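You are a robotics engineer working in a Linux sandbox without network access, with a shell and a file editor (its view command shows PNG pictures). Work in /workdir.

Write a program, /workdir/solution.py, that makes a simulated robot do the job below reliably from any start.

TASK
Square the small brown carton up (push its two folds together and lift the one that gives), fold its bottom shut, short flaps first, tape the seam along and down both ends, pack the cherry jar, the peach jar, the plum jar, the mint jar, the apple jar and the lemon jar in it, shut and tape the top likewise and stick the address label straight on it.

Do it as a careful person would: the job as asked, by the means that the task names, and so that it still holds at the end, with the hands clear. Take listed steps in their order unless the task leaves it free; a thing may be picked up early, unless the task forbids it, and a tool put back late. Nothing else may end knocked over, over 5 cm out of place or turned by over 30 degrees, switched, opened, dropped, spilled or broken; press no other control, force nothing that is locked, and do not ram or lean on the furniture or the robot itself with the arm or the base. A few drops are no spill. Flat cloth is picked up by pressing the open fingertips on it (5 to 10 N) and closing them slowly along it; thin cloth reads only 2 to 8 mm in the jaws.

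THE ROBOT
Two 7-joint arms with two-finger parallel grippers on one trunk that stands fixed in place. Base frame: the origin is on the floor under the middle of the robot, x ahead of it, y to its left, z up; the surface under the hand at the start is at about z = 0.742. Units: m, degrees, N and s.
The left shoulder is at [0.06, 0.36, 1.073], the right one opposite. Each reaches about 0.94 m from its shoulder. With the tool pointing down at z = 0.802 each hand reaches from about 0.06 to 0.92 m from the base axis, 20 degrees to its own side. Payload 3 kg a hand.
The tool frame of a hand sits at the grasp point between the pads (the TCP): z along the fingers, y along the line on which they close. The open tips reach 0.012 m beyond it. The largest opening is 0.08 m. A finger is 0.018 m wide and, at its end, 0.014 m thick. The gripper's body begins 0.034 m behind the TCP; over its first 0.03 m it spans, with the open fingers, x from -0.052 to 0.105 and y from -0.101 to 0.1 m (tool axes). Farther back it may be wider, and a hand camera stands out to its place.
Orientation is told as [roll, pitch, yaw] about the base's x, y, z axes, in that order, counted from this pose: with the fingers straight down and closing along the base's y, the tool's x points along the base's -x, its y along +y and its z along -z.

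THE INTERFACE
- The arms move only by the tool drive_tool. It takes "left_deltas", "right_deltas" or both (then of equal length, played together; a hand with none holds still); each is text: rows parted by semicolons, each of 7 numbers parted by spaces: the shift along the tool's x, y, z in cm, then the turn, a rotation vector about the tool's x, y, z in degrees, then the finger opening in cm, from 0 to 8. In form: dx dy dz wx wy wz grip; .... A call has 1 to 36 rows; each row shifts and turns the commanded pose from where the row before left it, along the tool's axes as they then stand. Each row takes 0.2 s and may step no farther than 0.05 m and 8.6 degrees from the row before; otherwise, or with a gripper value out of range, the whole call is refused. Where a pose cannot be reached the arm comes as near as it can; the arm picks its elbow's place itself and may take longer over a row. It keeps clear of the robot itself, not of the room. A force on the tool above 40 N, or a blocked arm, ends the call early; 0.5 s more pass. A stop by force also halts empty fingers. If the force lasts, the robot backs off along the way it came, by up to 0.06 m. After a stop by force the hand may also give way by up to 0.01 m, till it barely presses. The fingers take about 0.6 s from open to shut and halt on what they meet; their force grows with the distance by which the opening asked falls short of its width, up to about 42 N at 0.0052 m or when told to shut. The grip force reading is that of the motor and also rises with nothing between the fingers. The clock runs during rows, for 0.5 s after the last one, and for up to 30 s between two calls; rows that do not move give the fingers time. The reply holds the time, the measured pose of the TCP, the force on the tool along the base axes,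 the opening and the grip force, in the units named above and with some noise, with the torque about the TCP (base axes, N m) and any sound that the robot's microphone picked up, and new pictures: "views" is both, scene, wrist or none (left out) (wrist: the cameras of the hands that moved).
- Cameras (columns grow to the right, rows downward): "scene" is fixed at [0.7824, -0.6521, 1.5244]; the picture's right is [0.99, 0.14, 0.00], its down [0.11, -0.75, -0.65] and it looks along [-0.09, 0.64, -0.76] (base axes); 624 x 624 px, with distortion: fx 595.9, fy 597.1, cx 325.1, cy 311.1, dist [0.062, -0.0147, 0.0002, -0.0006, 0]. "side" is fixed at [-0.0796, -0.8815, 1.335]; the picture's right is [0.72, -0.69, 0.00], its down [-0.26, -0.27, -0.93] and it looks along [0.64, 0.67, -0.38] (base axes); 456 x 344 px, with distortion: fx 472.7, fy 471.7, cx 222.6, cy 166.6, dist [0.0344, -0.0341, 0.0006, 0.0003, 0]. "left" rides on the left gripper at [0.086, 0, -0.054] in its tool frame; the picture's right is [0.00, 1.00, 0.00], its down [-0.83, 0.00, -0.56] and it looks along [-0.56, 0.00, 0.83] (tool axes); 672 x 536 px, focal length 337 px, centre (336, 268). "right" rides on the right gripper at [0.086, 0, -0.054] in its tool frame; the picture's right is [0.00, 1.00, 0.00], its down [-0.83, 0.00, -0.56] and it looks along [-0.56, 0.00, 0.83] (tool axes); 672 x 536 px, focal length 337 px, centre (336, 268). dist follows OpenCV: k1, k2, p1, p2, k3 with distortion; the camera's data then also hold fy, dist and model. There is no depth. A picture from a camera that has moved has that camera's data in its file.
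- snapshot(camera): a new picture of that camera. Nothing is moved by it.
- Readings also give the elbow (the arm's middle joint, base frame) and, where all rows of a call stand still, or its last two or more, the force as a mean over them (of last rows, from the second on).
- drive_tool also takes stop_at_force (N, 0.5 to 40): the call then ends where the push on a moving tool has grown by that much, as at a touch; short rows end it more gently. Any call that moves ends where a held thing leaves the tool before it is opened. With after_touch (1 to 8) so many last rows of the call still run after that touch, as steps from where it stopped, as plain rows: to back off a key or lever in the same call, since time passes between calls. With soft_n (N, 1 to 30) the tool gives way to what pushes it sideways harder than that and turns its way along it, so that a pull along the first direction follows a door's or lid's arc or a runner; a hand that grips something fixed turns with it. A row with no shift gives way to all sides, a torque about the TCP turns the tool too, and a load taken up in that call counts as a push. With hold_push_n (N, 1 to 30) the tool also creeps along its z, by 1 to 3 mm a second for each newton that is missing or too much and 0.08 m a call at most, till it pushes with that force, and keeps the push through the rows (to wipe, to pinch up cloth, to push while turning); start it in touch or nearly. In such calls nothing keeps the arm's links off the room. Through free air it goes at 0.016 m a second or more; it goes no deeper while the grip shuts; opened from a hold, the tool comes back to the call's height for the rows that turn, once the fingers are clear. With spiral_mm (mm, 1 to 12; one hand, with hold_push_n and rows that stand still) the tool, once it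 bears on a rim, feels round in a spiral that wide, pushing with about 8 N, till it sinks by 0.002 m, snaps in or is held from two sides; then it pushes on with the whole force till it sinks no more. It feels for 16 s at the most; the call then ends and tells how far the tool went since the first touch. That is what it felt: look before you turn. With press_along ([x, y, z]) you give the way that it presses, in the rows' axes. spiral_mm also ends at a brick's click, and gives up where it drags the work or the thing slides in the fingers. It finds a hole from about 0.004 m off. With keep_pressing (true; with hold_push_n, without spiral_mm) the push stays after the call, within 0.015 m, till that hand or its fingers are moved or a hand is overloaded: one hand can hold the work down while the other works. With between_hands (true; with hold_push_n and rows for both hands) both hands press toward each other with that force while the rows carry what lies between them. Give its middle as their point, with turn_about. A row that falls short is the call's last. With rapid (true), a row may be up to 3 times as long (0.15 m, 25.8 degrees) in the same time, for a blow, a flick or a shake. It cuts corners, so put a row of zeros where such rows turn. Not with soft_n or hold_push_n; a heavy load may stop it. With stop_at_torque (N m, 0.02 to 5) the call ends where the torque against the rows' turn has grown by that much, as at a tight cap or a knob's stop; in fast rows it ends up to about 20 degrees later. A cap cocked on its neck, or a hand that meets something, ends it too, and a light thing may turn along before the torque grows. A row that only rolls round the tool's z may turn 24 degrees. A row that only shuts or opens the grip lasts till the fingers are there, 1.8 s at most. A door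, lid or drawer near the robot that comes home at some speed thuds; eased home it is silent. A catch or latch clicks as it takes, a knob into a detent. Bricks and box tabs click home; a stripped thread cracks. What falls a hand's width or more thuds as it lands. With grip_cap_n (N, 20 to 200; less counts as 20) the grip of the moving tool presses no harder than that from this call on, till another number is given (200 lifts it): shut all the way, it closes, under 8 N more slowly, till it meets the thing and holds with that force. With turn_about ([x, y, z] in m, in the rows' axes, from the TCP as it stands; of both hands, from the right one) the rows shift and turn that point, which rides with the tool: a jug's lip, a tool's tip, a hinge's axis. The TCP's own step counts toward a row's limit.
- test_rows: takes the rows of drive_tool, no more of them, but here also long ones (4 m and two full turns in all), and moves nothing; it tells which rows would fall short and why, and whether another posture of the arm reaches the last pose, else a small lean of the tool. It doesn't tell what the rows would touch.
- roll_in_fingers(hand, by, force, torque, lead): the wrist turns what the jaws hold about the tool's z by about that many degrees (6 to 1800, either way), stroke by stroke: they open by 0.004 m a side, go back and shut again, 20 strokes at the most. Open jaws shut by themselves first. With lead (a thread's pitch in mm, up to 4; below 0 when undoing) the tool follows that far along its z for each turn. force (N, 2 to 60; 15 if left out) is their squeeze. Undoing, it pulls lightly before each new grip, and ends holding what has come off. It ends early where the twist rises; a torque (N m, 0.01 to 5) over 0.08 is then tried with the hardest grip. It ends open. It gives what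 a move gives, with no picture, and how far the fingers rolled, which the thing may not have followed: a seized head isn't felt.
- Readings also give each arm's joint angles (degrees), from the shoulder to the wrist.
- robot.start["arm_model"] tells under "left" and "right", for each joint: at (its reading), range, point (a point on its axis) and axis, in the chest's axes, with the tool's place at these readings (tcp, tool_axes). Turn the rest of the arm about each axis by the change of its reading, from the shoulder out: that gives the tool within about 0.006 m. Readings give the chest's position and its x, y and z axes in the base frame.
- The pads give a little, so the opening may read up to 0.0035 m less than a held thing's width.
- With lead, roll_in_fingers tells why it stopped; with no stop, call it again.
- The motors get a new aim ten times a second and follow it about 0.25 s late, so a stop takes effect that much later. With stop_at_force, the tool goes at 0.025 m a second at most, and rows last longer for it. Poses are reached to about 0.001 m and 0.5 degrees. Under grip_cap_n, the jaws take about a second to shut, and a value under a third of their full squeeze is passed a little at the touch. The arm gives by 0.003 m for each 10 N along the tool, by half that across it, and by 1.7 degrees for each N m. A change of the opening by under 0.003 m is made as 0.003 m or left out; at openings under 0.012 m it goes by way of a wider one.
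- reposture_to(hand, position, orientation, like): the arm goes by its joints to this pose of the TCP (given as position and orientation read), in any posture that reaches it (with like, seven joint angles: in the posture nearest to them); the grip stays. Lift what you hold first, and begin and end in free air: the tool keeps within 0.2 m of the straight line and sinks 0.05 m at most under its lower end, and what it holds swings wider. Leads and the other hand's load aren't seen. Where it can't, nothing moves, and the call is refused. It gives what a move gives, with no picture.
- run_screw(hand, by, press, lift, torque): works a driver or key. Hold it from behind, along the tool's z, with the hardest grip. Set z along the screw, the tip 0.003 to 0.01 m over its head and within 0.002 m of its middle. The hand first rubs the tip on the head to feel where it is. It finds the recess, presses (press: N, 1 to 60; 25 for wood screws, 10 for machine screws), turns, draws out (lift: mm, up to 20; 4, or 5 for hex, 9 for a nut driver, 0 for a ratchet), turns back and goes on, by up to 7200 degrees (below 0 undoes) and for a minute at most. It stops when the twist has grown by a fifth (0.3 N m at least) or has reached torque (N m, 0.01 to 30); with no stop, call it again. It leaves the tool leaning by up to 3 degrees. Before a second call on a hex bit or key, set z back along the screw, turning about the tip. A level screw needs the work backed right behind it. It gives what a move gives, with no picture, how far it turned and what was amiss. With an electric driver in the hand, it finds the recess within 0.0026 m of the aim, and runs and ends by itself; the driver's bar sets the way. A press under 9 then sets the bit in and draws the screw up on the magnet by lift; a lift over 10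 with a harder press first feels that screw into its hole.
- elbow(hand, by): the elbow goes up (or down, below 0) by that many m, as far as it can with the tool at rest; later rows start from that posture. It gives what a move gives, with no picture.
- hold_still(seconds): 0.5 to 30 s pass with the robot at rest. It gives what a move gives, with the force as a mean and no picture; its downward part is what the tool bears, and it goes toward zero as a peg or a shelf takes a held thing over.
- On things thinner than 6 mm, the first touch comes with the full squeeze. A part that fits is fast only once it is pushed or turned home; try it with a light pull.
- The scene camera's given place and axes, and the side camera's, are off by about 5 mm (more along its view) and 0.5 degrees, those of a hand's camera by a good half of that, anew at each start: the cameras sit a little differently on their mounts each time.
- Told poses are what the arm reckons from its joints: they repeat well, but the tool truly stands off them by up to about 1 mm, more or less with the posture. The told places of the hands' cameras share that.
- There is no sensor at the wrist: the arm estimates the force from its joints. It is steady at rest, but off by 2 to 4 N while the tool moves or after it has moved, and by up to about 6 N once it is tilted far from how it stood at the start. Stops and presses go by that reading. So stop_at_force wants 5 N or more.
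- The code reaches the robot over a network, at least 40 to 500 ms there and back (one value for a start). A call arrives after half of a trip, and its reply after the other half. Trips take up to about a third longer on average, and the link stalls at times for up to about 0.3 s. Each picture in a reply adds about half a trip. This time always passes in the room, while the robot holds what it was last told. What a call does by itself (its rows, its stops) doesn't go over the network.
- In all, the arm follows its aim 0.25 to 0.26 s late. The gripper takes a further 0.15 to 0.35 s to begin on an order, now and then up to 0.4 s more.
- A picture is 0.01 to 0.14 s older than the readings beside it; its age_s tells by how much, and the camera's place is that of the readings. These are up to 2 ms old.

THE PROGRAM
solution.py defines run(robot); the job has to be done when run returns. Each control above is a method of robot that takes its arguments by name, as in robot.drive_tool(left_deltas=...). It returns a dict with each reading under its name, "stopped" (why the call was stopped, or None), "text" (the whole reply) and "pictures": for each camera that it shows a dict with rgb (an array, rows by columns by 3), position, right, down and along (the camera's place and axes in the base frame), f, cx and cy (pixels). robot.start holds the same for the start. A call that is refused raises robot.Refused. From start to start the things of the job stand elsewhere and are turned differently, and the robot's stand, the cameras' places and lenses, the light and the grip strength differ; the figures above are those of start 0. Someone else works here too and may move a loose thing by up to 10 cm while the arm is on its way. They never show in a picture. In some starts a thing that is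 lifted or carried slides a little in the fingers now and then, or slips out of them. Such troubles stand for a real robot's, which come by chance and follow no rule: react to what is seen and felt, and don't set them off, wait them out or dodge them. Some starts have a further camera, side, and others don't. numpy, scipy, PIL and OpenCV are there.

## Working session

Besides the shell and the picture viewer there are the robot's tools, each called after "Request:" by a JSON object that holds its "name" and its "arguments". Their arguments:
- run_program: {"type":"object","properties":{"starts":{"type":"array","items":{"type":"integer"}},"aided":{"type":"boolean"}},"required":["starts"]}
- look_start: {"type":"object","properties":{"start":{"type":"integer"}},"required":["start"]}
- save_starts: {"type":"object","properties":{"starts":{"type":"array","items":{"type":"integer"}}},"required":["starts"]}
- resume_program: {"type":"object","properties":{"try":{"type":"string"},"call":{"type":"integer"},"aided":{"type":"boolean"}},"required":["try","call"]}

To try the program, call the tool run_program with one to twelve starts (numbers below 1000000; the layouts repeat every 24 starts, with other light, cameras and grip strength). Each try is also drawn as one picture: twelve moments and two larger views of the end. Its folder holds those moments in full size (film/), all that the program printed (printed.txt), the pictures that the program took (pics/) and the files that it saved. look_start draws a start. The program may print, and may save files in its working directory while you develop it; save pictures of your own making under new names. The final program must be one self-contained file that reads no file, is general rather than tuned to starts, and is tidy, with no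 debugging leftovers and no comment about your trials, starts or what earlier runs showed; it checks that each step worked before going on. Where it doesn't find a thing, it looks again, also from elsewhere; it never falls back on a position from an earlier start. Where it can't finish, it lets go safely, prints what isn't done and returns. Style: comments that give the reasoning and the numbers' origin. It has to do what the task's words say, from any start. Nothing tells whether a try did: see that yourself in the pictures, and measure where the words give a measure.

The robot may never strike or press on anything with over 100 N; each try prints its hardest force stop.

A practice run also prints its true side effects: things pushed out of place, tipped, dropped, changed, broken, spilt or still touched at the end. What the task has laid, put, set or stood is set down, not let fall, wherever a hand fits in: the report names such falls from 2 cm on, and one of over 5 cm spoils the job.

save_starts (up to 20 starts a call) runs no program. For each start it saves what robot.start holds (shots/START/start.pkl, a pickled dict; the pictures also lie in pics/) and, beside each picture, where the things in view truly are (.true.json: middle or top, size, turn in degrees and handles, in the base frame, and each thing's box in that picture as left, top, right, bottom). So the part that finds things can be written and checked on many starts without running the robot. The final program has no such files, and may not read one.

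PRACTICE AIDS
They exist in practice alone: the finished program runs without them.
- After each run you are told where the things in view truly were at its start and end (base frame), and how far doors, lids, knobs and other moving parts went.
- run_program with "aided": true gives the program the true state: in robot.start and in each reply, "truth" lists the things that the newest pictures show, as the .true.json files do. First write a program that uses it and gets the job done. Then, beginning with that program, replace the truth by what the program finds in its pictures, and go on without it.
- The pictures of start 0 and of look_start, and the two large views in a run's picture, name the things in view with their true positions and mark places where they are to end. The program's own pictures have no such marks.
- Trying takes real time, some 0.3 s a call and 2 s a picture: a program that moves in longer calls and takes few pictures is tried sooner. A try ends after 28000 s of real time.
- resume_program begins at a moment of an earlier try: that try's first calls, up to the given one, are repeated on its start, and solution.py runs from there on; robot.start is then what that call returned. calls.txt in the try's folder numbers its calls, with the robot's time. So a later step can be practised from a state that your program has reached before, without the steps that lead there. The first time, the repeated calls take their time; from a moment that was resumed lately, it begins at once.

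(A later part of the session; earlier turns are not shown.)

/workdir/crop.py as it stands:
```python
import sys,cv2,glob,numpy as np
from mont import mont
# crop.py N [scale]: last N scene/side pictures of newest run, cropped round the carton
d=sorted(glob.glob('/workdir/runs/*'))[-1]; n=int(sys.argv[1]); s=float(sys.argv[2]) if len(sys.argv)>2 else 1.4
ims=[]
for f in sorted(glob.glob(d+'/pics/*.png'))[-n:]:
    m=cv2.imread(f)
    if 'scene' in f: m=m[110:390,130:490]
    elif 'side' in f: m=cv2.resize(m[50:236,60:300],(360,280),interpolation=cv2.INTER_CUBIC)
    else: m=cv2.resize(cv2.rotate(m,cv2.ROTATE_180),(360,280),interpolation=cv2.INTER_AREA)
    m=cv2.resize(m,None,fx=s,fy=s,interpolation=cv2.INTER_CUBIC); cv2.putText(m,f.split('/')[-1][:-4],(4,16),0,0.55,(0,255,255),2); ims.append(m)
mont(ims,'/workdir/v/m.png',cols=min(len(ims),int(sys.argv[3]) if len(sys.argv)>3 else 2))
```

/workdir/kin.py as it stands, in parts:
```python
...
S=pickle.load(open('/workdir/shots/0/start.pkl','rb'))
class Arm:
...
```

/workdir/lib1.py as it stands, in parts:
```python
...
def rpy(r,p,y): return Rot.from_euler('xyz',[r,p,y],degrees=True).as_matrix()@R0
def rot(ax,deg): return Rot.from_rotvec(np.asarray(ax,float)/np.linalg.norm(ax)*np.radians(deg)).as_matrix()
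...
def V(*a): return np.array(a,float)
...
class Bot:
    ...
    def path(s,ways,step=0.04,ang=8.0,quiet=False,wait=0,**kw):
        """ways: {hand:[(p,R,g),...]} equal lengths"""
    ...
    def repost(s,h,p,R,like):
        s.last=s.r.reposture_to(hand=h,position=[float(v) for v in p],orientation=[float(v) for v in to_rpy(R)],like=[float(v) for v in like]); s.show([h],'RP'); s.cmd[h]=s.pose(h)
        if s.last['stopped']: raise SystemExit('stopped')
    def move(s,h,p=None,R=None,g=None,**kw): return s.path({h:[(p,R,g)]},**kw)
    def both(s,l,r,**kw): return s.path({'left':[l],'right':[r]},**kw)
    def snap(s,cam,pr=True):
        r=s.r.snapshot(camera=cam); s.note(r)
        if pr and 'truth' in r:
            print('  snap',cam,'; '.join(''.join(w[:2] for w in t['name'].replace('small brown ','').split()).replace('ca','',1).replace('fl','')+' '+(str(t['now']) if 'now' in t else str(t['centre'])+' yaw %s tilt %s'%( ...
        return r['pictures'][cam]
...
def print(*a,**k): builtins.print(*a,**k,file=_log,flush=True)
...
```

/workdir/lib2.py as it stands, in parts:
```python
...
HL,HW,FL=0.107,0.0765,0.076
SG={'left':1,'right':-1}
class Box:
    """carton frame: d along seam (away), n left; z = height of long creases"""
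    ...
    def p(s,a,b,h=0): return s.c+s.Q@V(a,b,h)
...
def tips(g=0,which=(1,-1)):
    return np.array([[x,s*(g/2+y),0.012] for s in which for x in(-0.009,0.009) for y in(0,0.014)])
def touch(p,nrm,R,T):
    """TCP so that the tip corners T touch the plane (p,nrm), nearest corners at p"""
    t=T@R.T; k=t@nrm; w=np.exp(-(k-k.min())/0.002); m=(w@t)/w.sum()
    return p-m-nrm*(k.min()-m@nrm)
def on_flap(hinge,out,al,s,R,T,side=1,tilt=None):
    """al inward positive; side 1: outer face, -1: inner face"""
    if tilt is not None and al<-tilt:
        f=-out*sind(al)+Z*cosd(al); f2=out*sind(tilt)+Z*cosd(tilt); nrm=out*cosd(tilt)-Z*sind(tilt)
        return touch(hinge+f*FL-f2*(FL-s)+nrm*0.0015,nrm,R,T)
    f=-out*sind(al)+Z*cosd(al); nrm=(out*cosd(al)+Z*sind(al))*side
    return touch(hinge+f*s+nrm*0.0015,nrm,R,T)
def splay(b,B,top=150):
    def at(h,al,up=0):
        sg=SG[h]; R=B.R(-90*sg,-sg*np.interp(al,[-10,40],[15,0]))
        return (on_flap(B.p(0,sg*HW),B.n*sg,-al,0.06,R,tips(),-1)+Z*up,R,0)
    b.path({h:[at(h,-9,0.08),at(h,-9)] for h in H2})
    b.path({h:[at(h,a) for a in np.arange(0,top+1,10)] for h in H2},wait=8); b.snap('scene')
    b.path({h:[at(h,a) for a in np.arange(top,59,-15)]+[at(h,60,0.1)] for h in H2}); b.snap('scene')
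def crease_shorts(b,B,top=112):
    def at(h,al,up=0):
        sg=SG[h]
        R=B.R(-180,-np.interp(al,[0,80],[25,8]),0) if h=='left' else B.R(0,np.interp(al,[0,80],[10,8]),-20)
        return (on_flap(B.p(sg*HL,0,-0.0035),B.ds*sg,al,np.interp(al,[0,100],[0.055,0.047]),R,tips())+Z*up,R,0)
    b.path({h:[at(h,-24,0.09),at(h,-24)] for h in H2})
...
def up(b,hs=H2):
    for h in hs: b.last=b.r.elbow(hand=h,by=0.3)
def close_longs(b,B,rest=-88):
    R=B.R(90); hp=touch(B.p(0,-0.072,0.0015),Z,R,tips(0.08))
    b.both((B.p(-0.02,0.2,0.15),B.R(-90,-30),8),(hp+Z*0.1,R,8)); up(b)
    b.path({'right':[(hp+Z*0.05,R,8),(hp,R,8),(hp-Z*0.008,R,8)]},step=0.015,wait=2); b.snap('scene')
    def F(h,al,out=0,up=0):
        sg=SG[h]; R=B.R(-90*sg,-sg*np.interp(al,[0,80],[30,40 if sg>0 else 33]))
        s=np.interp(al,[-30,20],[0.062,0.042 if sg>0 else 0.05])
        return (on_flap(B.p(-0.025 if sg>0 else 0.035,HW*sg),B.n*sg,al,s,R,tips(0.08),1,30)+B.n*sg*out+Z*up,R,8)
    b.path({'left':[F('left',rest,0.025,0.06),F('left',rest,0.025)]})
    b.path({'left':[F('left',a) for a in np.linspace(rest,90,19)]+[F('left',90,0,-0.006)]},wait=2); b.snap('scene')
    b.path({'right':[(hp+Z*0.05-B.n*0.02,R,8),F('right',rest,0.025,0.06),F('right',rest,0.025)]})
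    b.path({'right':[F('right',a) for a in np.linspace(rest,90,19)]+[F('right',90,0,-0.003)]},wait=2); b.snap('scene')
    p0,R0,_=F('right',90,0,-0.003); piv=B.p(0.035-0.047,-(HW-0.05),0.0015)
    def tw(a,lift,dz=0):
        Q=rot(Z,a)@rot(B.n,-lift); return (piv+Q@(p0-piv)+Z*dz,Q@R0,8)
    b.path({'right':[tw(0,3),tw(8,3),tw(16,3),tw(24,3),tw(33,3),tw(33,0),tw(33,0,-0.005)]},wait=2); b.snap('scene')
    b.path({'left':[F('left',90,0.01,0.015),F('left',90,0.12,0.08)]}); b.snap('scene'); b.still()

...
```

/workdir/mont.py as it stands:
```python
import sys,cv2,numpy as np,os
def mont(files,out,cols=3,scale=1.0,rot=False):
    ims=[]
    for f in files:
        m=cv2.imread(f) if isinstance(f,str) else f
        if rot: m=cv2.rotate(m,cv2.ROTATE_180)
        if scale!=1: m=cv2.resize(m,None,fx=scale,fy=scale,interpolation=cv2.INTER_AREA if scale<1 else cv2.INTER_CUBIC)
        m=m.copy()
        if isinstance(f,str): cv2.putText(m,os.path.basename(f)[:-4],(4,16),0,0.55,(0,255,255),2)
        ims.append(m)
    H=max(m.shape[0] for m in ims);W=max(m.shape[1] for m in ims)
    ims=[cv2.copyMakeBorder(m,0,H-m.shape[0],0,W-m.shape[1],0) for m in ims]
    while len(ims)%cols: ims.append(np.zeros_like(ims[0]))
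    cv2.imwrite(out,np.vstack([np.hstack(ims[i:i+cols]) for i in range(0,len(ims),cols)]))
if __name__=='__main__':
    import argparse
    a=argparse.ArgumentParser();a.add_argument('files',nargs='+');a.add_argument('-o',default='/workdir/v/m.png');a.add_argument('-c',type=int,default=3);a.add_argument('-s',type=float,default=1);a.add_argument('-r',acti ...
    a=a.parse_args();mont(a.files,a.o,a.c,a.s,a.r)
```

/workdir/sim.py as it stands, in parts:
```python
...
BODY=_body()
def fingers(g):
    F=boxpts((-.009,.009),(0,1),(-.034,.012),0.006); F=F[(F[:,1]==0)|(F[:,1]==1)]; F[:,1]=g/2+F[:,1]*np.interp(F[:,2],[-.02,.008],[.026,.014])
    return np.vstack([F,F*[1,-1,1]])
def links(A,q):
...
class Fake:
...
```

```bash
cd /workdir; cat >> lib2.py <<'E'
def jars(b,cam='scene'):
    b.snap(cam,False); print('    ',' '.join('%s %s t%s'%(k[:3],t['centre'],t.get('tilt')) for k,t in b.T.items() if 'jar' in k and abs(t['centre'][1])<0.2),b.T['carton']['centre'],b.T['carton']['yaw'])
def pack_one(b,B,h,name,a,n,yaw,lean,push=0,ypick=0,lean_pick=None):
    sg=SG[h]; c=V(*b.T[name+' jar']['centre']); up=0.004 if a==0 else 0.0035
    L=rot(Y,lean)   # about the tool's y
    Rp=rpy(0,0,ypick)@L; p=V(c[0],c[1],0.798+up)
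    b.path({h:[(V(c[0],c[1],0.93),Rp,6.4),(p+Z*0.03,Rp,6.4)]},quiet=True)
    b.move(h,p,step=0.015,quiet=True,wait=1); b.move(h,g=0,grip_cap_n=40,wait=2)
    R=B.R(yaw)@L; floor=0.745 if a==0 else 0.748; z=floor+0.056+up-B.c[2]
    b.path({h:[(p+Z*0.02,Rp,0)]},step=0.01,quiet=True)
    b.path({h:[(V(c[0],c[1],0.93),Rp,0),(B.p(a*0.9,sg*0.16,0.11),R,0),(B.p(a*0.9,n,0.11),R,0),(B.p(a,n,0.06),R,0)]},wait=2)
    b.snap(h,False)
    b.move(h,B.p(a,n,z+0.006),step=0.012,wait=2)
    b.move(h,B.p(a,n,z),step=0.003,wait=2)
    b.move(h,g=5.4,wait=1); b.move(h,B.p(a,n,z+0.025),step=0.012,quiet=True); jars(b,h)
    if push:
        b.path({h:[(B.p(a,n-push*0.045,z+0.025),B.R(yaw)@L,0),(B.p(a,n-push*0.045,z),None,0)]},step=0.012,wait=1)
        b.move(h,B.p(a,push*(0.05-0.0385),z),step=0.005,wait=2); jars(b,h)
        b.path({h:[(B.p(a,push*0.005,z),None,0),(B.p(a,push*0.005,z+0.03),None,0)]},quiet=True)
    b.path({h:[(B.p(a*0.8,0,0.1),None,None)]},quiet=True); jars(b,h)
    b.move(h,B.p(0,sg*0.25,0.14),quiet=True)
E
cat > solution.py <<'E'
import sys; sys.path.insert(0,'/workdir')
from lib2 import *
def run(robot,fake=False):
    b=Bot(robot); B=Box((0.635,0.0195),18,0.8345)
    for n,c in dict(plum=(.585,.252),cherry=(.584,.40),peach=(.661,.41),mint=(.681,-.55),apple=(.6,-.55),lemon=(.897,-.303)).items(): b.T[n+' jar']={'centre':[*c,0.77]}
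    b.repost('left',V(0.58,0.16,1.03),B.R(-90),[15,15,5,115,0,50,-55]); b.repost('right',V(0.62,-0.16,1.03),B.R(90),[15,15,5,115,0,50,80])
    splay(b,B); b.move('right',V(0.6,-0.3,1.0),rpy(0,0,0))
    pack_one(b,B,'left','cherry',0,-0.027,-50,0,ypick=-40)
    pack_one(b,B,'left','peach',0,0.027,-50,0,ypick=-40)
    pack_one(b,B,'left','plum',0.05,0.015,0,6,push=1)
if __name__=='__main__':
    import sim; f=sim.Fake(q={'left':[-3, 21, 30, 109, -13, 53, -128],'right':[2,-9,4,128,0,61,6]}); import lib2; lib2.jars=lambda *a:0; run(f,True)
E
python3 solution.py; python3 -c "
from lib1 import *
import builtins
builtins.print(rpy(0,0,0)@rot(Y,6))"
```

```text
  1 l REPOST arms 222 wall 97 l[16,4,5,120,0,56,-51]
  2 r REPOST arms 140 wall 99 r[2,11,18,112,-4,58,-86]
  3 lr arms 35 wall 104 l[16,22,10,118,14,31,-58] r[7,34,22,99,4,47,-86]
  4 lr arms 39 wall 133 l[22,32,1,119,-1,29,-48] r[14,43,11,98,-12,39,-77]
  5 lr arms 73 wall 119 l[21,12,2,117,0,51,-49] r[11,26,14,97,-7,58,-80]
  6 r arms 82 wall 119 r[8,4,-2,125,0,51,6]
  7 l arms 256 wall 40 l[6,21,-10,132,7,28,-49]
  8 l arms 452 wall 40 l[5,25,-9,131,9,24,-51]
  9 l arms 454 wall 40 l[5,25,-9,131,9,24,-51]
 10 l arms 451 wall 40 l[6,22,-9,132,8,27,-50]
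 11 l arms 98 wall 40 l[31,36,1,94,-1,51,1]
 12 l arms 115 wall 202 l[31,44,1,93,-1,43,1]
 13 l arms 132 wall 214 l[31,45,1,93,-1,42,1]
 14 l arms 133 wall 215 l[31,45,1,93,-1,42,1]
 15 l arms 131 wall 211 l[31,42,1,93,-1,45,1]
 16 l arms 123 wall 180 l[30,29,1,98,-1,53,-1]
 17 l arms 157 wall 78 l[18,1,-6,133,0,46,-20]
 18 l arms 351 wall 30 l[5,30,-10,115,8,35,-50]
 19 l arms 456 wall 30 l[4,34,-9,115,9,32,-51]
 20 l arms 456 wall 30 l[4,34,-9,115,9,32,-51]
 21 l arms 458 wall 30 l[5,31,-9,115,9,34,-51]
 22 l arms 149 wall 30 l[30,29,-1,105,1,46,-4]
 23 l arms 161 wall 181 l[30,38,-1,104,1,38,-4]
 24 l arms 177 wall 196 l[30,39,-1,104,1,37,-4]
 25 l arms 178 wall 197 l[30,39,-1,104,1,37,-4]
 26 l arms 177 wall 192 l[30,36,-1,104,1,40,-4]
 27 l arms 124 wall 184 l[32,29,-1,98,1,53,-2]
 28 l arms 157 wall 79 l[20,1,-8,133,0,46,-20]
 29 l arms 320 wall 83 l[20,23,-8,126,7,38,6]
 30 l arms 336 wall 120 l[19,27,-8,125,8,34,5]
 31 l arms 336 wall 123 l[19,27,-8,125,8,34,5]
 32 l arms 336 wall 120 l[20,25,-8,125,8,36,6]
 33 l arms 159 wall 99 l[30,39,-5,88,9,58,39]
 34 l arms 160 wall 191 l[30,46,-5,87,10,51,38]
 35 l arms 160 wall 201 l[30,47,-5,87,10,51,38]
 36 l arms 160 wall 202 l[30,47,-5,87,10,51,38]
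 37 l arms 160 wall 198 l[30,44,-5,88,10,53,38]
 38 l arms 124 wall 203 l[31,53,-4,76,9,55,41]
 39 l arms 128 wall 203 l[30,47,-5,86,10,51,38]
 40 l arms 152 wall 201 l[30,45,-5,86,9,54,39]
 41 l arms 148 wall 191 l[31,36,-5,86,8,63,41]
 42 l arms 169 wall 83 l[23,3,-12,129,4,53,26]
[[-0.9945  0.     -0.1045]
 [ 0.      1.      0.    ]
 [ 0.1045  0.     -0.9945]]
```

```bash
cd /workdir; sed -i "s/L=rot(Y,lean)   # about the tool's y/L=rot(Y,-lean)/" lib2.py; python3 solution.py | awk '{print $1,$2,$3,$4,$5,$6,$7,$8}' | tail -14 | head -5
```

```text
29 l arms 330 wall 81 l[20,21,-8,134,4,20,9] 
30 l arms 352 wall 118 l[19,25,-7,133,5,16,9] 
31 l arms 354 wall 121 l[19,25,-7,133,5,16,9] 
32 l arms 351 wall 117 l[20,22,-7,134,4,18,9] 
33 l arms 153 wall 93 l[33,35,-7,97,-1,44,46] 
```

Request:
{"name": "resume_program", "arguments": {"try": "044_start0", "call": 211, "aided": true}}

```text
start 0: the program ran to its end; ended at 510 s after 54 calls; force stops 0; side effects: none; picture: runs/045_start0/film.png
truly, at the start (base frame, m): small brown carton middle [0.71, 0.045, 0.744], turned -90.0 degrees; cherry jar middle [0.645, 0.215, 0.77], turned -105.0 degrees; small brown carton inside top [0.67, 0.045, 0.82], turned -90.0 degrees; peach jar middle [0.736, 0.18, 0.77], turned -87.0 degrees; plum jar middle [0.809, 0.215, 0.77], turned -91.0 degrees; mint jar middle [0.636, -0.4, 0.77], turned -87.0 degrees; apple jar middle [0.667, -0.257, 0.77], turned -166.0 degrees; lemon jar middle [0.897, -0.303, 0.77], turned -11.0 degrees; address label middle [0.76, -0.395, 0.817], turned -90.0 degrees; small brown carton left bottom flap middle [0.63, 0.075, 0.75], turned to 0.0 degrees (shut 90.0, open 0.0); small brown carton front bottom flap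 middle [0.626, 0.045, 0.744], turned to 0.0 degrees (shut 90.0, open 0.0); small brown carton right bottom flap middle [0.63, -0.135, 0.746], turned to -0.0 degrees (shut 90.0, open 0.0); small brown carton back bottom flap middle [0.626, -0.105, 0.753], turned to 0.0 degrees (shut 90.0, open 0.0); small brown carton left wall middle [0.71, 0.075, 0.75], turned to 2.0 degrees (shut 90.0, open 0.0); label feeder middle [0.786, -0.395, 0.779], turned -90.0 degrees; small brown carton right wall middle [0.71, -0.135, 0.746], turned to 2.0 degrees (shut 90.0, open 0.0)
truly, at the end (base frame, m): small brown carton middle [0.658, -0.053, 0.789], turned -162.0 degrees; cherry jar middle [0.644, -0.007, 0.774], turned -97.0 degrees; small brown carton inside top [0.635, 0.02, 0.75], turned -162.0 degrees; peach jar middle [0.626, 0.045, 0.774], turned -109.0 degrees; plum jar middle [0.668, 0.081, 0.777], turned -73.0 degrees; mint jar middle [0.681, -0.55, 0.77], turned -87.0 degrees; apple jar middle [0.6, -0.55, 0.77], turned -166.0 degrees; lemon jar middle [0.897, -0.303, 0.77], turned -11.0 degrees; address label middle [0.76, -0.395, 0.817], turned -90.0 degrees; small brown carton back top flap middle [0.601, 0.13, 0.839], turned to -84.1 degrees (shut 90.0, open 0.0); small brown carton back wall middle [0.612, 0.093, 0.789], turned to 89.5 degrees (shut 90.0, open 0.0); small brown carton front top flap middle [0.67, -0.089, 0.84], turned to -82.6 degrees (shut 90.0, open 0.0); small brown carton left top flap middle [0.737, 0.053, 0.869], turned to -0.6 degrees (shut 90.0, open 0.0); small brown carton right top flap middle [0.534, -0.013, 0.869], turned to 0.0 degrees (shut 90.0, open 0.0); label feeder middle [0.786, -0.395, 0.779], turned -90.0 degrees; small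 brown carton back bottom flap middle [0.624, 0.057, 0.744], turned to 90.2 degrees (shut 90.0, open 0.0)
truly, parts that move: small brown carton left bottom flap turns from 90 (shut) to 0 (open) degrees: 0 at the start, 0 to 90 on the way, 89.9 at the end; small brown carton front bottom flap turns from 90 (shut) to 0 (open) degrees: 0 at the start, 0 to 90.3 on the way, 90.2 at the end; small brown carton right bottom flap turns from 90 (shut) to 0 (open) degrees: -0 at the start, -0 to 90 on the way, 89.9 at the end; small brown carton back bottom flap turns from 90 (shut) to 0 (open) degrees: 0 at the start, 0 to 90.3 on the way, 90.2 at the end; small brown carton left wall turns from 90 (shut) to 0 (open) degrees: 2 at the start, 2 to 90.5 on the way, 90.5 at the end; small brown carton right wall turns from 90 (shut) to 0 (open) degrees: 2 at the start, 2 to 90.5 on the way, 90.5 at the end; small brown carton front top flap turns from 90 (shut) to 0 (open) degrees: 1.8 at the start, -147.9 to 1.8 on the way, -82.6 at the end; small brown carton back wall turns from 90 (shut) to 0 (open) degrees: 89.5 at the start, 89.5 to 89.5 on the way, 89.5 at the end
```

```bash
cd /workdir; W=190 ./lg; ./rp 2; python3 crop.py 10 1.1 5
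```

```text
/workdir/runs/045_start0
  RP l [0.5795, 0.16, 1.0301] [0.1, 0.1, -72.0] F [0.1, -0.2, -2.4] T [0.19, 0.03, 0.2] g 0.0304 0.1 [4, 4, 17, 120, -2, 56, -50]  
  RP r [0.6202, -0.16, 1.0299] [0.0, 0.0, 107.9] F [-2.7, -1.3, -0.8] T [0.07, -0.19, 0.04] g 0.04 0.0 [132, -72, -81, 106, -70, 93, -48]  
   l [0.6162, 0.0757, 0.9079] [0.1, -14.8, -71.8] F [0.3, 1.3, 0.5] T [-0.12, 0.23, 0.03] g 0.0 1.9 [10, 22, 17, 118, 9, 30, -55]  
   r [0.6532, -0.0376, 0.908] [-0.3, -14.7, 108.3] F [-2.4, -0.4, -1.3] T [0.02, -0.2, -0.1] g 0.0 5.5 [147, -85, -92, 94, -74, 78, -48]  
   l [0.599, 0.1319, 0.7956] [0.0, 0.2, -72.0] F [-1.2, 4.4, 1.4] T [0.05, 0.25, 0.16] g 0.0 1.7 [16, 32, 7, 118, -8, 30, -44]  
   r [0.6718, -0.0935, 0.796] [0.0, 0.3, 108.2] F [0.2, -2.3, 0.4] T [-0.08, -0.03, -0.02] g 0.0 4.4 [149, -84, -104, 93, -85, 76, -48]  
  snap scene  [0.658, -0.053, 0.789] yaw -162.0 tilt 90; bato -150.3; frto -147.9; bawa 89.5; babo 90.2; frbo 90.2; lebo 89.9; ribo 89.9; lewa 90.5
   l [0.5989, 0.132, 0.9783] [0.0, 0.0, -72.1] F [-0.1, 1.7, -1.2] T [-0.16, 0.05, 0.05] g 0.0 1.7 [13, 12, 11, 117, -3, 51, -47]  
   r [0.6713, -0.0937, 0.9774] [0.1, 0.0, 108.2] F [0.3, 0.5, -2.7] T [0.0, 0.1, -0.12] g 0.0 5.2 [147, -73, -90, 92, -73, 90, -49]  
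  snap scene  [0.658, -0.053, 0.789] yaw -162.0 tilt 90; frto -82.6; bato -84.1; rito 0.0; bawa 89.5; leto -0.6; riwa 90.5; lewa 90.5; babo 90.2
   r [0.5994, -0.299, 1.0] [-0.1, 0.1, -0.1] F [-0.6, 2.6, -2.5] T [-0.22, 0.01, -0.03] g 0.0 5.6 [108, -64, -84, 119, -64, 83, 48]  
   l [0.5841, 0.4, 0.8015] [-0.1, 0.0, -40.0] F [-0.4, 0.6, -0.2] T [-0.01, 0.18, 0.24] g 0.045 41.8 [-1, 25, -3, 131, 3, 24, -47]  
   l [0.6444, -0.0063, 0.8945] [0.0, 0.1, -31.9] F [-1.0, 1.8, -0.8] T [-0.04, -0.02, 0.16] g 0.045 42.3 [25, 36, 8, 93, -6, 51, 4]  
   l [0.644, -0.0069, 0.8114] [0.0, 0.1, -32.0] F [-0.3, 0.5, 0.2] T [-0.02, 0.18, 0.04] g 0.045 42.5 [26, 44, 7, 93, -7, 44, 4]  
   l [0.6439, -0.0068, 0.8052] [0.0, 0.1, -32.0] F [-0.4, 0.8, -1.1] T [-0.04, 0.23, 0.02] g 0.045 41.7 [26, 45, 7, 92, -7, 43, 4]  
   l [0.6439, -0.0068, 0.8053] [0.0, 0.1, -32.0] F [-0.2, 0.7, 0.1] T [-0.03, 0.27, 0.01] g 0.0542 0.1 [26, 45, 7, 92, -7, 43, 4]  
     che [0.644, -0.007, 0.774] t0 [0.658, -0.053, 0.789] -162.0
     che [0.644, -0.007, 0.774] t0 [0.658, -0.053, 0.789] -162.0
   l [0.6616, 0.4097, 0.8012] [-0.1, -0.2, -40.0] F [-0.1, 2.4, -1.3] T [-0.18, 0.1, 0.01] g 0.0446 42.1 [-2, 34, -3, 115, 4, 32, -47]  
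   l [0.6274, 0.0447, 0.8946] [-0.1, 0.0, -32.0] F [0.6, 1.9, -2.3] T [-0.02, 0.07, 0.23] g 0.0446 41.2 [23, 30, 7, 104, -4, 46, 0]  
   l [0.6269, 0.0448, 0.8116] [-0.1, 0.0, -32.0] F [0.3, 1.4, -2.2] T [-0.05, 0.23, 0.12] g 0.0446 42.0 [23, 38, 6, 104, -6, 38, 1]  
   l [0.6271, 0.045, 0.8055] [-0.1, 0.0, -32.0] F [-0.5, 0.4, -1.0] T [0.07, 0.1, 0.16] g 0.0446 41.9 [23, 39, 6, 104, -6, 38, 1]  
   l [0.6272, 0.045, 0.8054] [-0.1, 0.0, -32.0] F [-0.4, 0.7, 0.0] T [0.04, 0.11, 0.13] g 0.0546 0.0 [23, 39, 6, 104, -6, 38, 1]  
     che [0.644, -0.007, 0.774] t0 pea [0.626, 0.045, 0.774] t0 [0.658, -0.053, 0.789] -162.0
     che [0.644, -0.007, 0.774] t0 pea [0.626, 0.045, 0.774] t0 [0.658, -0.053, 0.789] -162.0
   l [0.5859, 0.2519, 0.8017] [-0.1, -6.0, 0.0] F [0.9, 2.4, 0.0] T [-0.21, 0.07, 0.03] g 0.045 42.3 [13, 25, -1, 133, -2, 16, 14]  
   l [0.6786, 0.0499, 0.8944] [0.0, -6.0, 18.0] F [-0.1, 0.0, -1.1] T [-0.01, -0.02, 0.09] g 0.045 42.2 [27, 34, 1, 97, -7, 44, 50]  
   l [0.6782, 0.0495, 0.813] [0.0, -6.0, 18.0] F [-1.4, 0.3, -0.5] T [0.06, -0.06, 0.14] g 0.045 41.9 [27, 43, 0, 96, -7, 37, 51]  
   l [0.6782, 0.0495, 0.8089] [-0.1, -6.1, 18.0] F [-1.9, 0.7, 2.4] T [0.09, -0.09, 0.03] g 0.045 42.2 [27, 43, 0, 96, -7, 36, 51]  
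   l [0.6784, 0.0495, 0.8076] [-0.1, -6.1, 18.0] F [-0.6, -0.2, 0.1] T [0.19, 0.03, -0.05] g 0.0542 0.0 [27, 43, 0, 96, -7, 36, 51]  
     che [0.644, -0.007, 0.774] t0 pea [0.626, 0.045, 0.774] t0 plu [0.678, 0.049, 0.777] t0 [0.658, -0.053, 0.789] -162.0
   l [0.6924, 0.0066, 0.8073] [-0.1, -6.1, 18.0] F [-0.1, 1.6, 0.7] T [-0.12, 0.06, 0.15] g 0.0 32.3 [30, 49, 0, 86, -7, 41, 53]  
   l [0.6791, 0.0466, 0.8076] [-0.1, -6.1, 18.0] F [-0.6, 0.4, -1.4] T [-0.03, -0.06, 0.13] g 0.0 32.5 [27, 44, 0, 96, -7, 37, 51]  
     che [0.644, -0.007, 0.774] t0 pea [0.626, 0.045, 0.774] t0 plu [0.668, 0.081, 0.777] t0 [0.658, -0.053, 0.789] -162.0
     che [0.644, -0.007, 0.774] t0 pea [0.626, 0.045, 0.774] t0 plu [0.668, 0.081, 0.777] t0 [0.658, -0.053, 0.789] -162.0
264 507.1 s snapshot;265 510.0 s drive_tool;
```

View /workdir/v/m.png

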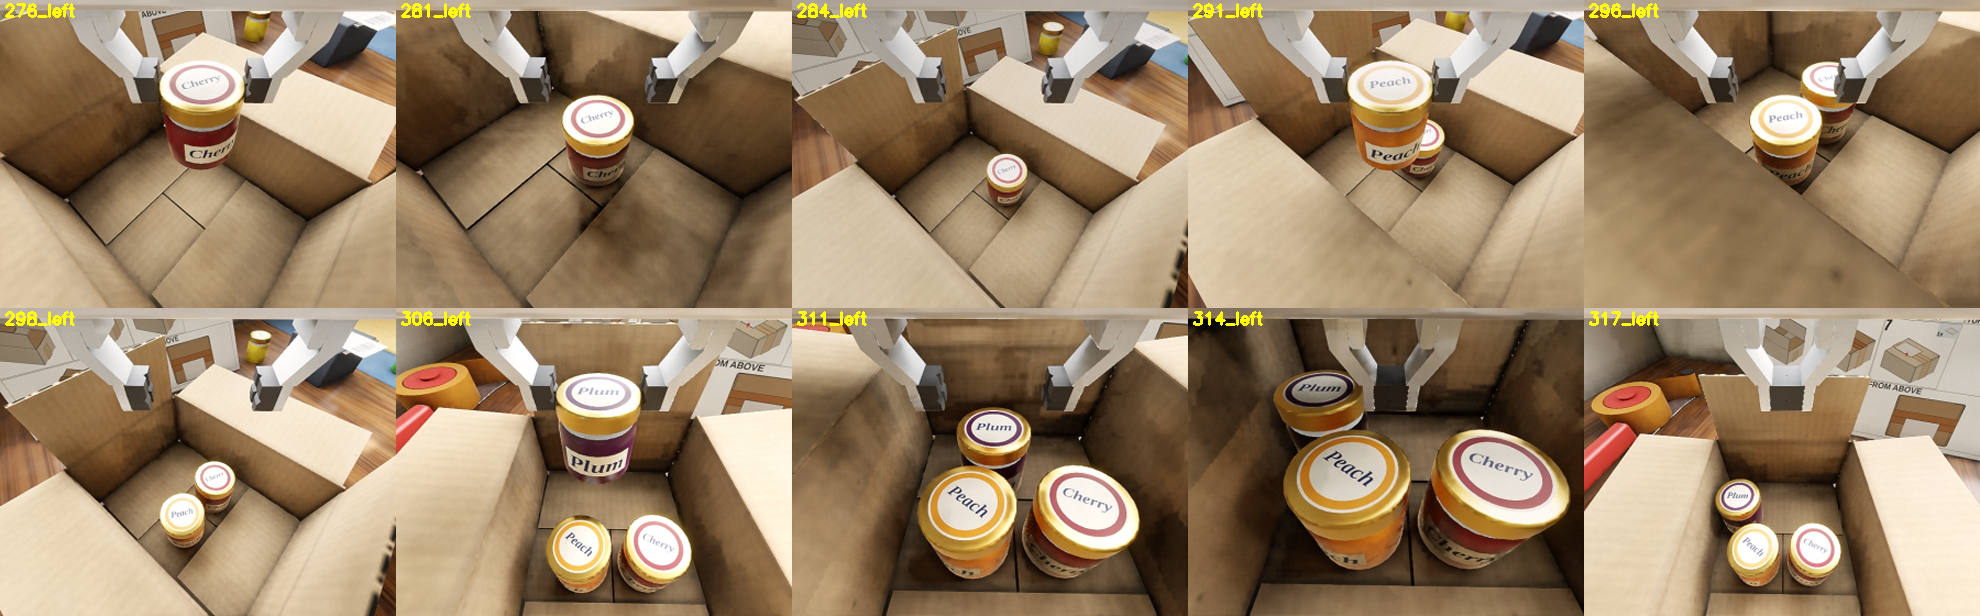

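```bash
cd /workdir
python3 - <<'E'
s=open('lib2.py').read()
s=s.replace("[(V(c[0],c[1],0.93),Rp,0),(B.p(a*0.9,sg*0.16,0.11),R,0),","[(V(c[0],c[1],0.93),Rp,0),(B.p(a*0.9,sg*0.25,0.11),rpy(0,0,(ypick+yaw+B.psi)/2)@L,0),(B.p(a*0.9,sg*0.16,0.11),R,0),")
s=s.replace("b.move(h,B.p(0,sg*0.25,0.14),quiet=True)","b.path({h:[(B.p(0,sg*0.15,0.14),rpy(0,0,(yaw+B.psi)*0.7),None),(B.p(0,sg*0.25,0.14),rpy(0,0,(yaw+B.psi)*0.4),None)]},quiet=True)")
s=s.replace("40 if sg>0 else 33","40 if sg>0 else 42")
open('lib2.py','w').write(s)
E
cat > solution.py <<'E'
import sys; sys.path.insert(0,'/workdir')
from lib2 import *
def run(robot,fake=False):
    b=Bot(robot); B=Box((0.635,0.0195),18,0.8345)
    for n,c in dict(mint=(.681,-.55),apple=(.6,-.55),lemon=(.62,-.30)).items(): b.T[n+' jar']={'centre':[*c,0.77]}
    b.repost('right',V(0.6,-0.35,1.05),rpy(0,0,0),[2,-9,4,128,0,61,6])
    R=rpy(0,-15,0)
    b.path({'right':[(V(.897,-.303,0.88),R,7),(V(.897,-.303,0.788),R,7)]},step=0.03,wait=1); b.move('right',g=0,grip_cap_n=40,wait=1)
    b.path({'right':[(V(.897,-.303,0.88),R,0),(V(.66,-.3,0.88),R,0),(V(.62,-.3,0.80),R,0)]}); b.move('right',V(.62,-.3,0.788),step=0.005,wait=1); b.move('right',g=7); b.move('right',V(.62,-.3,0.9))
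    pack_one(b,B,'right','mint',0.05,-0.015,0,5)
    pack_one(b,B,'right','apple',-0.05,-0.015,180,5,push=-1,ypick=70)
    pack_one(b,B,'right','lemon',-0.05,0.015,180,5,ypick=70)
    B.ds=B.d
    b.repost('right',V(0.5,-0.1,1.05),B.R(0,10,-20),[10,0,10,130,0,40,6]); b.repost('left',V(0.72,0.15,1.05),B.R(-180,-25),[12,28,-10,100,8,55,-150])
    crease_shorts(b,B,106)
if __name__=='__main__':
    import sim; f=sim.Fake(q={'left':[23,3,-12,129,4,53,26],'right':[108, -64, -84, 119, -64, 83, 48]}); import lib2; lib2.jars=lambda *a:0; run(f,True)
E
python3 solution.py | awk 'NR<9 || /FAIL|lim|REPO| lr /|| NR%6==0'; grep -n "" runs/038_start0/log.txt | sed -n 1,30p | cut -c1-170
```

```text
  1 r REPOST arms 364 wall 83 r[0,0,2,122,0,58,1]
  2 r arms 364 wall 83 rq4 46 rz 66 r[4,73,1,47,-3,45,5]
  3 r arms 367 wall 83 rq4 46 rz 66 r[4,73,1,47,-3,45,5]
  4 r arms 341 wall 83 rq4 50 rq6 4 rz 78 r[8,28,-2,133,-7,4,12]
  5 r arms 362 wall 83 rq6 2 rz 66 r[8,30,-2,132,-7,3,13]
  6 r arms 363 wall 83 rq6 2 rz 66 r[8,30,-2,132,-7,3,13]
  7 r arms 347 wall 83 rq6 7 r[6,13,0,135,-5,17,11]
  8 r arms 367 wall 83 r[-15,35,-2,108,5,32,-21]
 12 r arms 63 wall 83 r[25,42,8,85,-9,49,18]
 18 r arms 78 wall 83 r[9,26,4,97,-2,57,6]
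 24 r arms 70 wall 83 r[8,42,28,102,-24,47,-151]
 30 r arms 92 wall 83 r[8,40,29,102,-22,49,-151]
 36 r arms 349 wall 83 r[-2,26,7,126,3,27,-68]
 42 r arms 45 wall 83 r[8,32,30,98,-16,60,-154]
 44 r REPOST arms 173 wall 83 r[20,-13,10,143,17,29,-3]
 45 l REPOST arms 171 wall 83 l[13,20,1,99,27,51,-164]
 46 lr arms 148 wall 114 rq6 3 l[16,44,4,86,28,38,-163] r[23,14,14,141,4,3,12]
 47 lr arms -23 wall 150 rq6 5 l[31,43,-5,93,15,39,-145] r[30,31,5,123,-1,5,15]
 48 lr arms -23 wall 158 rq6 5 l[24,31,-1,90,20,48,-151] r[25,7,12,131,4,20,13]
1:   l [0.6007, 0.2004, 1.0993] [-0.2, -0.2, -90.1] F [0.0, -0.5, -0.3] T [0.14, 0.21, 0.02] g 0.04 0.1 [-11, 2, 28, 112, -1, 66, -73]  
2:   r [0.5514, -0.3006, 1.0996] [0.1, 0.2, 45.2] F [-1.7, 1.8, -2.5] T [-0.33, -0.11, -0.05] g 0.0081 0.0 [-14, -11, 20, 126, 4, 65, -41]  
3:  snap scene  [0.662, -0.069, 0.863] yaw 25.0 tilt 90; babo 0.0; ribo -9.4; lebo -7.8; frbo 0.1; bawa 98.2; riwa 81.8; lewa 81.8
4:box [0.639  0.004  0.9085] 24.88741171092454 short normal 17.487997376148556
5:   l [0.614, 0.0578, 0.9818] [0.0, -14.6, -65.2] F [-0.9, 1.1, 0.0] T [0.01, 0.09, 0.2] g 0.0 29.1 [7, 16, 21, 116, 5, 37, -42]  
6:   r [0.664, -0.0505, 0.9818] [0.1, -14.9, 114.9] F [-0.5, 1.5, -1.2] T [-0.17, 0.05, 0.01] g 0.0003 0.1 [-3, 32, 32, 94, -1, 59, -89]  
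7:   l [0.5896, 0.1103, 0.8699] [-0.2, 0.4, -65.1] F [-1.9, 5.1, 1.4] T [-0.21, -0.02, 0.11] g 0.0 29.0 [8, 24, 18, 119, -12, 39, -32]  
8:   r [0.6885, -0.1038, 0.8694] [0.1, -0.2, 115.0] F [-0.2, -2.5, -1.7] T [-0.06, -0.25, 0.0] g 0.0003 0.0 [3, 39, 22, 96, -18, 49, -82]  
9:  snap scene  [0.662, -0.069, 0.863] yaw 24.0 tilt 90; babo -150.5; frbo -148.4; bawa 93.8; bato 0.4; frto 1.0; riwa 86.3; lewa 86.3
10:   l [0.59, 0.1111, 1.0521] [-0.2, 0.2, -65.1] F [-0.8, 0.9, -1.5] T [0.08, 0.01, 0.27] g 0.0 29.0 [5, 8, 21, 112, -3, 61, -38]  
11:   r [0.6895, -0.1037, 1.0508] [0.2, -0.3, 115.0] F [-0.7, 1.8, -2.7] T [-0.13, 0.01, -0.03] g 0.0003 0.1 [1, 26, 26, 88, -12, 69, -86]  
12:  snap scene  [0.661, -0.069, 0.863] yaw 25.0 tilt 90; frbo -82.9; babo -84.1; bawa 94.5; ribo -9.4; lebo -7.8; riwa 85.5; lewa 85.5
13:  snap scene  [0.661, -0.069, 0.863] yaw 25.0 tilt 90; frbo -82.9; babo -84.1; bawa 94.5; ribo -9.4; lebo -7.8; riwa 85.5; lewa 85.5
14:box [0.634  0.003  0.9085] 24.88741171092454 short normal 20.55604521958348
15:   l [0.7591, 0.0699, 0.9682] [23.9, -0.1, -155.2] F [1.8, 2.1, 12.2] T [0.56, 0.52, -0.08] g 0.0 29.4 [-6, 40, 32, 89, -4, 39, -136]  
16:   r [0.5017, -0.0556, 0.9628] [10.2, -19.7, 25.0] F [-1.3, -2.1, 0.0] T [0.11, -0.07, 0.04] g 0.0003 0.1 [4, 2, 31, 142, 21, 17, -11]  
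17:   l [0.6829, 0.0255, 0.9037] [8.2, -0.1, -155.1] F [2.6, 2.0, 4.3] T [-0.07, 0.14, 0.07] g 0.0 29.3 [6, 38, 25, 94, -14, 45, -120]  
18:   r [0.5814, -0.0229, 0.9065] [8.1, -20.1, 25.0] F [-1.2, 2.0, 1.9] T [-0.04, -0.1, 0.02] g 0.0 0.0 [12, 21, 20, 127, -3, 13, 6]  
19:  snap scene  [0.68, -0.069, 0.863] yaw 28.0 tilt 90; lebo 112.6; ribo 109.3; lewa 92.0; riwa 92.0; bawa 88.0; babo -83.9; frbo -82.7
20:   l [0.7193, 0.0393, 1.066] [18.5, -0.2, -155.1] F [-0.9, 1.6, 0.0] T [-0.19, -0.16, 0.12] g 0.0 29.5 [-3, 30, 33, 87, -5, 53, -128]  
21:   r [0.5451, -0.0345, 1.0603] [9.5, -19.7, 25.0] F [-0.3, -1.5, -0.1] T [0.13, -0.01, -0.08] g 0.0003 0.1 [5, -2, 28, 129, 14, 33, -4]  
22:  snap scene  [0.679, -0.069, 0.863] yaw 27.0 tilt 90; lebo 63.1; ribo 61.2; lewa 92.0; babo -83.9; riwa 92.0; frbo -82.6; bawa 88.0
23:  snap scene  [0.679, -0.069, 0.863] yaw 27.0 tilt 90; lebo 63.1; ribo 61.2; lewa 92.0; riwa 92.0; babo -83.9; frbo -82.6; bawa 88.0
24:box [ 0.6425 -0.0015  0.9085] 26.923892703426702 short normal 28.401895607138936
25:   l [0.5345, 0.1679, 1.0586] [-0.4, -30.1, -62.8] F [0.9, 0.7, 0.2] T [-0.03, 0.22, 0.08] g 0.0797 0.0 [3, -13, 15, 141, 43, 37, -76]  
26:   r [0.6756, -0.0663, 1.0208] [0.4, -0.3, 117.1] F [-1.0, 1.0, -0.9] T [-0.09, -0.04, 0.01] g 0.08 0.0 [1, 29, 30, 89, -15, 66, -83]  
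27:   r [0.6755, -0.0653, 0.9231] [0.0, 0.0, 116.9] F [-5.1, -2.8, 18.3] T [-0.07, -0.22, 0.01] g 0.0794 0.1 [13, 33, 15, 95, -10, 53, -85]  
28:  snap scene  [0.681, -0.069, 0.863] yaw 27.0 tilt 90; frbo -85.2; ribo 86.7; lebo 86.5; lewa 91.9; riwa 91.9; frto 0.9; bawa 88.1
29:   l [0.5356, 0.152, 0.9046] [-0.2, -30.2, -63.1] F [-0.8, 1.9, 0.2] T [-0.03, -0.05, 0.15] g 0.0797 0.1 [7, 8, 18, 141, 66, 18, -100]  
30:   l [0.6045, 0.0193, 0.9253] [0.0, -39.8, -62.9] F [-1.9, 5.2, 15.2] T [0.18, 0.39, 0.0] g 0.0797 0.1 [-4, 26, 41, 123, 57, 6, -90]  
```

```bash
cd /workdir; python3 - <<'E'
s=open('lib2.py').read()
s=s.replace("R=B.R(-180,-np.interp(al,[0,80],[25,8]),0)","R=B.R(-180,-np.interp(al,[0,80],[18,12]),0)").replace("np.interp(al,[0,100],[0.055,0.047])","np.interp(al,[-20,20,100],[0.063,0.055,0.047])")
open('lib2.py','w').write(s)
s=open('solution.py').read()
s=s.replace("[10,0,10,130,0,40,6]); b.repost('left',V(0.72,0.15,1.05),B.R(-180,-25),[12,28,-10,100,8,55,-150])","[0,0,35,135,15,30,-6]); b.repost('left',V(0.72,0.12,1.05),B.R(-180,-18),[-5,30,30,90,-5,50,-130])")
s=s.replace("    crease_shorts(b,B,106)\n","    crease_shorts(b,B,106)\n    close_longs(b,B,-84)\n")
open('solution.py','w').write(s)
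E
python3 solution.py | tail -22
```

```text
 37 r arms 33 wall 83 r[10,35,29,100,-18,55,-151]
 38 r arms 45 wall 83 r[12,43,26,100,-22,48,-149]
 39 r arms 87 wall 83 r[13,43,26,100,-22,47,-149]
 40 r arms 87 wall 83 r[13,43,26,100,-22,47,-149]
 41 r arms 87 wall 83 r[12,41,27,100,-21,49,-150]
 42 r arms 45 wall 83 r[8,32,30,98,-16,60,-154]
 43 r arms 68 wall 83 r[6,26,7,97,-4,57,-65]
 44 r REPOST arms 173 wall 83 r[1,-15,29,143,25,30,-9]
 45 l REPOST arms 142 wall 69 l[-12,26,34,94,0,53,-144]
 46 lr arms 146 wall 75 rq6 4 l[-1,48,28,82,-8,43,-140] r[9,14,25,142,-14,4,26]
 47 lr arms 0 wall 99 rq6 6 l[5,45,24,96,-13,35,-130] r[20,32,12,122,-22,6,31]
 48 lr arms 0 wall 104 rq6 6 l[-1,35,30,88,-7,50,-135] r[3,8,32,131,-3,21,18]
 49 lr arms 59 wall 73 l[-18,-3,32,139,49,37,-97] r[-3,34,37,96,-23,58,-67]
 50 l ELBOW arms 165 wall 84 l[-15,-3,29,139,48,37,-96]
 51 r ELBOW arms 141 wall 84 r[25,29,2,97,-1,55,-80]
 52 r arms 144 wall 84 r[26,39,2,98,-2,43,-79]
 53 l arms 106 wall 63 l[-14,22,33,136,60,15,-114]
 54 l arms 2 wall 71 lq6 7 lz 73 l[-9,36,42,121,63,8,-112]
 55 r arms 6 wall 79 r[1,47,14,87,24,54,-113]
 56 r arms 44 wall 79 rz 72 r[5,49,23,88,34,49,-111]
 57 r arms 16 wall 79 rz 67 r[11,63,22,60,18,80,-123]
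 58 l arms 30 wall 63 lq6 10 l[-26,10,45,137,67,27,-114]
```

```bash
cd /workdir; cat >> sim.py <<'E'
def why(ql,qr,g=(0.08,0.08),extra=None):
    A={h:Arm(h) for h in('left','right')}; q={'left':np.array(ql,float),'right':np.array(qr,float)}; g=dict(zip(A,g))
    L={h:links(A[h],q[h]) for h in A}; T={h:np.vstack([BODY,fingers(g[h])]) for h in A}
    if extra is not None: T['left']=np.vstack([T['left'],extra])
    H={h:T[h]@L[h][2].T+L[h][1] for h in A}; l,r=L['left'][0],L['right'][0]
    D=np.linalg.norm(l[:,None,:3]-r[None,:,:3],axis=2)-l[:,3:]-r[:,3]; print('link-link %d'%(D.min()*1000),np.unravel_index(D.argmin(),D.shape),end='; ')
    for a,b,S in(('left','right',r),('right','left',l)):
        d,i=cKDTree(H[a]).query(S[:,:3]); d=d-S[:,3]; k=d.argmin(); print(a,'hand',T[a][i[k]].round(3),'-link',k,'%d'%(d[k]*1000),end='; ')
    d,i=cKDTree(H['left']).query(H['right']); k=d.argmin(); print('hands %d'%(d[k]*1000),T['left'][i[k]].round(3),T['right'][k].round(3))
E
python3 - <<'E'
import sim
sim.why([6,38,25,94,-14,45,-120],[12,21,20,127,-3,13,6],(0,0))
sim.why([5,45,24,96,-13,35,-130],[20,32,12,122,-22,6,31],(0,0))
sim.why([-9,36,42,121,63,8,-112],[26,39,2,98,-2,43,-79])
sim.why([-4,26,41,123,57,6,-90],[13,33,15,95,-10,53,-85])
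sim.why([-9,36,42,121,63,8,-112],[11,63,22,60,18,80,-123])
E
sed -n 30,45p runs/038_start0/log.txt | cut -c1-170
```

```text
link-link 20 (np.int64(24), np.int64(28)); left hand [-0.052  0.016 -0.077] -link 27 69; right hand [-0.026  0.037 -0.176] -link 24 22; hands 31 [-0.052  0.016 -0.049] [-0.052  0.    -0.04 ]
link-link 5 (np.int64(24), np.int64(28)); left hand [-0.052  0.016 -0.077] -link 27 65; right hand [-0.026  0.037 -0.176] -link 24 7; hands 24 [-0.052  0.016 -0.049] [-0.052 -0.008 -0.04 ]
link-link 0 (np.int64(24), np.int64(24)); left hand [-0.052  0.016 -0.04 ] -link 27 56; right hand [-0.041  0.018 -0.2  ] -link 24 83; hands 35 [-0.052  0.016 -0.04 ] [-0.052  0.016 -0.077]
link-link 4 (np.int64(24), np.int64(24)); left hand [-0.052  0.016 -0.04 ] -link 27 65; right hand [-0.052  0.016 -0.077] -link 27 88; hands 35 [-0.052  0.016 -0.04 ] [-0.052  0.016 -0.058]
link-link 77 (np.int64(24), np.int64(23)); left hand [-0.023  0.084 -0.034] -link 27 74; right hand [-0.052 -0.016 -0.04 ] -link 27 74; hands 10 [-0.02   0.1   -0.034] [-0.026 -0.06  -0.034]
   l [0.6045, 0.0193, 0.9253] [0.0, -39.8, -62.9] F [-1.9, 5.2, 15.2] T [0.18, 0.39, 0.0] g 0.0797 0.1 [-4, 26, 41, 123, 57, 6, -90]  
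  snap scene  [0.683, -0.071, 0.863] yaw 27.0 tilt 90; babo 90.3; frbo -85.5; lebo 90.0; bawa 89.1; ribo 90.0; lewa 91.0; riwa 91.0
   r [0.7578, -0.1511, 0.9031] [0.2, -30.3, 117.1] F [-1.4, 1.0, -3.0] T [0.08, -0.13, -0.07] g 0.08 0.1 [-5, 52, 23, 70, 12, 70, -111]  
   r [0.685, -0.0083, 0.9255] [0.1, -32.9, 117.0] F [-2.6, -4.3, 8.5] T [-0.03, 0.01, -0.09] g 0.08 0.0 [2, 44, 27, 83, 17, 60, -103]  
  snap scene  [0.683, -0.072, 0.863] yaw 27.0 tilt 90; babo 90.3; frbo 90.3; ribo 90.0; lebo 90.0; bawa 89.1; riwa 90.9; lewa 90.9
   r [0.6649, 0.0115, 0.9253] [-0.1, -33.5, 150.4] F [-4.4, -2.3, 18.0] T [-0.15, 0.37, -0.05] g 0.08 0.0 [8, 56, 29, 59, 5, 86, -123]  
  snap scene  [0.684, -0.072, 0.863] yaw 27.0 tilt 90; babo 90.3; ribo 90.0; frbo 90.3; lebo 90.0; bawa 89.1; riwa 90.9; lewa 90.9
   l [0.5503, 0.1246, 1.0047] [-0.1, -39.9, -62.9] F [1.6, -0.2, 0.6] T [-0.02, 0.19, 0.02] g 0.0797 0.0 [-19, -3, 43, 139, 70, 28, -98]  
  snap scene  [0.684, -0.072, 0.863] yaw 27.0 tilt 90; babo 90.3; ribo 90.0; frbo 90.3; lebo 90.0; bawa 89.1; riwa 90.9; lewa 90.9
   l [0.5508, 0.1248, 1.005] [-0.1, -39.9, -63.0] F [1.2, 0.2, 0.2] T [-0.09, 0.19, 0.03] g 0.0797 0.1 [-19, -3, 43, 139, 70, 28, -98]  
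   r [0.6648, 0.0118, 0.9253] [-0.1, -33.5, 150.5] F [-5.1, -2.6, 18.7] T [-0.18, 0.33, -0.07] g 0.08 0.1 [8, 56, 29, 59, 5, 86, -123]  
  snap scene  [0.684, -0.072, 0.863] yaw 27.0 tilt 90; babo 90.3; ribo 90.0; frbo 90.3; lebo 90.0; bawa 89.1; riwa 90.9; lewa 90.9
box [ 0.647  -0.004   0.9085] 27.28420729362307 short normal 28.551391872960213
   l [0.7222, 0.3202, 0.7702] [0.1, 0.0, -171.4] F [-1.0, 1.5, 0.7] T [-0.16, 0.03, 0.33] g 0.0499 0.1 [-22, 50, 28, 97, -33, 41, -148]  
   l [0.7223, 0.3202, 0.7701] [0.0, -0.1, -171.2] F [-1.2, 2.2, -0.7] T [0.0, -0.27, 0.3] g 0.022 41.8 [-22, 50, 28, 97, -33, 42, -148]  
   l [0.7222, 0.3204, 0.9201] [0.0, -0.3, -171.4] F [0.0, 2.2, -5.6] T [-0.32, 0.42, 0.06] g 0.022 42.6 [-27, 35, 36, 99, -24, 54, -153]  
```

```bash
cd /workdir; python3 - <<'E'
s=open('lib2.py').read()
s=s.replace("on_flap(B.p(sg*HL,0,-0.0035)","on_flap(B.p(sg*HL,sg*np.interp(al,[50,95],[0,0.022]),-0.0035)")
s=s.replace("R=B.R(90); hp=touch(B.p(0,-0.072,0.0015),Z,R,tips(0.08))\n    b.both((B.p(-0.02,0.2,0.15),B.R(-90,-30),8),(hp+Z*0.1,R,8)); up(b)","R=B.R(90,10); hp=touch(B.p(0,-0.074,0.0015),Z,R,tips(0.08))\n    b.both((B.p(-0.02,0.2,0.15),B.R(-90,-30),8),(hp+Z*0.1,R,8))")
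s=s.replace("(hp-Z*0.008,R,8)]},step=0.015","(hp-Z*0.007,R,8)]},step=0.015")
open('lib2.py','w').write(s)
E
python3 solution.py | tail -13
```

```text
 44 r REPOST arms 173 wall 83 r[1,-15,29,143,25,30,-9]
 45 l REPOST arms 142 wall 69 l[-12,26,34,94,0,53,-144]
 46 lr arms 146 wall 75 rq6 4 l[-1,48,28,82,-8,43,-140] r[9,14,25,142,-14,4,26]
 47 lr arms 25 wall 99 rq6 5 l[3,43,24,100,-13,33,-131] r[17,31,13,123,-21,6,28]
 48 lr arms 25 wall 104 rq6 5 l[-1,35,30,88,-7,50,-135] r[4,8,32,131,-3,21,18]
 49 lr arms 61 wall 73 l[-18,-3,32,139,49,37,-97] r[-9,35,41,98,-16,54,-73]
 50 r arms 188 wall 85 r[-6,45,36,99,-21,44,-71]
 51 l arms 157 wall 57 l[-16,22,35,137,58,14,-113]
 52 l arms 49 wall 66 lq6 6 lz 73 l[-11,37,44,121,60,6,-110]
 53 r arms 57 wall 72 r[-22,57,44,87,-8,51,-96]
 54 r arms 44 wall 72 rz 72 r[-16,62,51,89,-1,44,-92]
 55 r arms 16 wall 72 rz 67 r[-3,73,50,60,-10,79,-111]
 56 l arms 30 wall 56 lq6 8 l[-30,11,49,137,66,26,-114]
```

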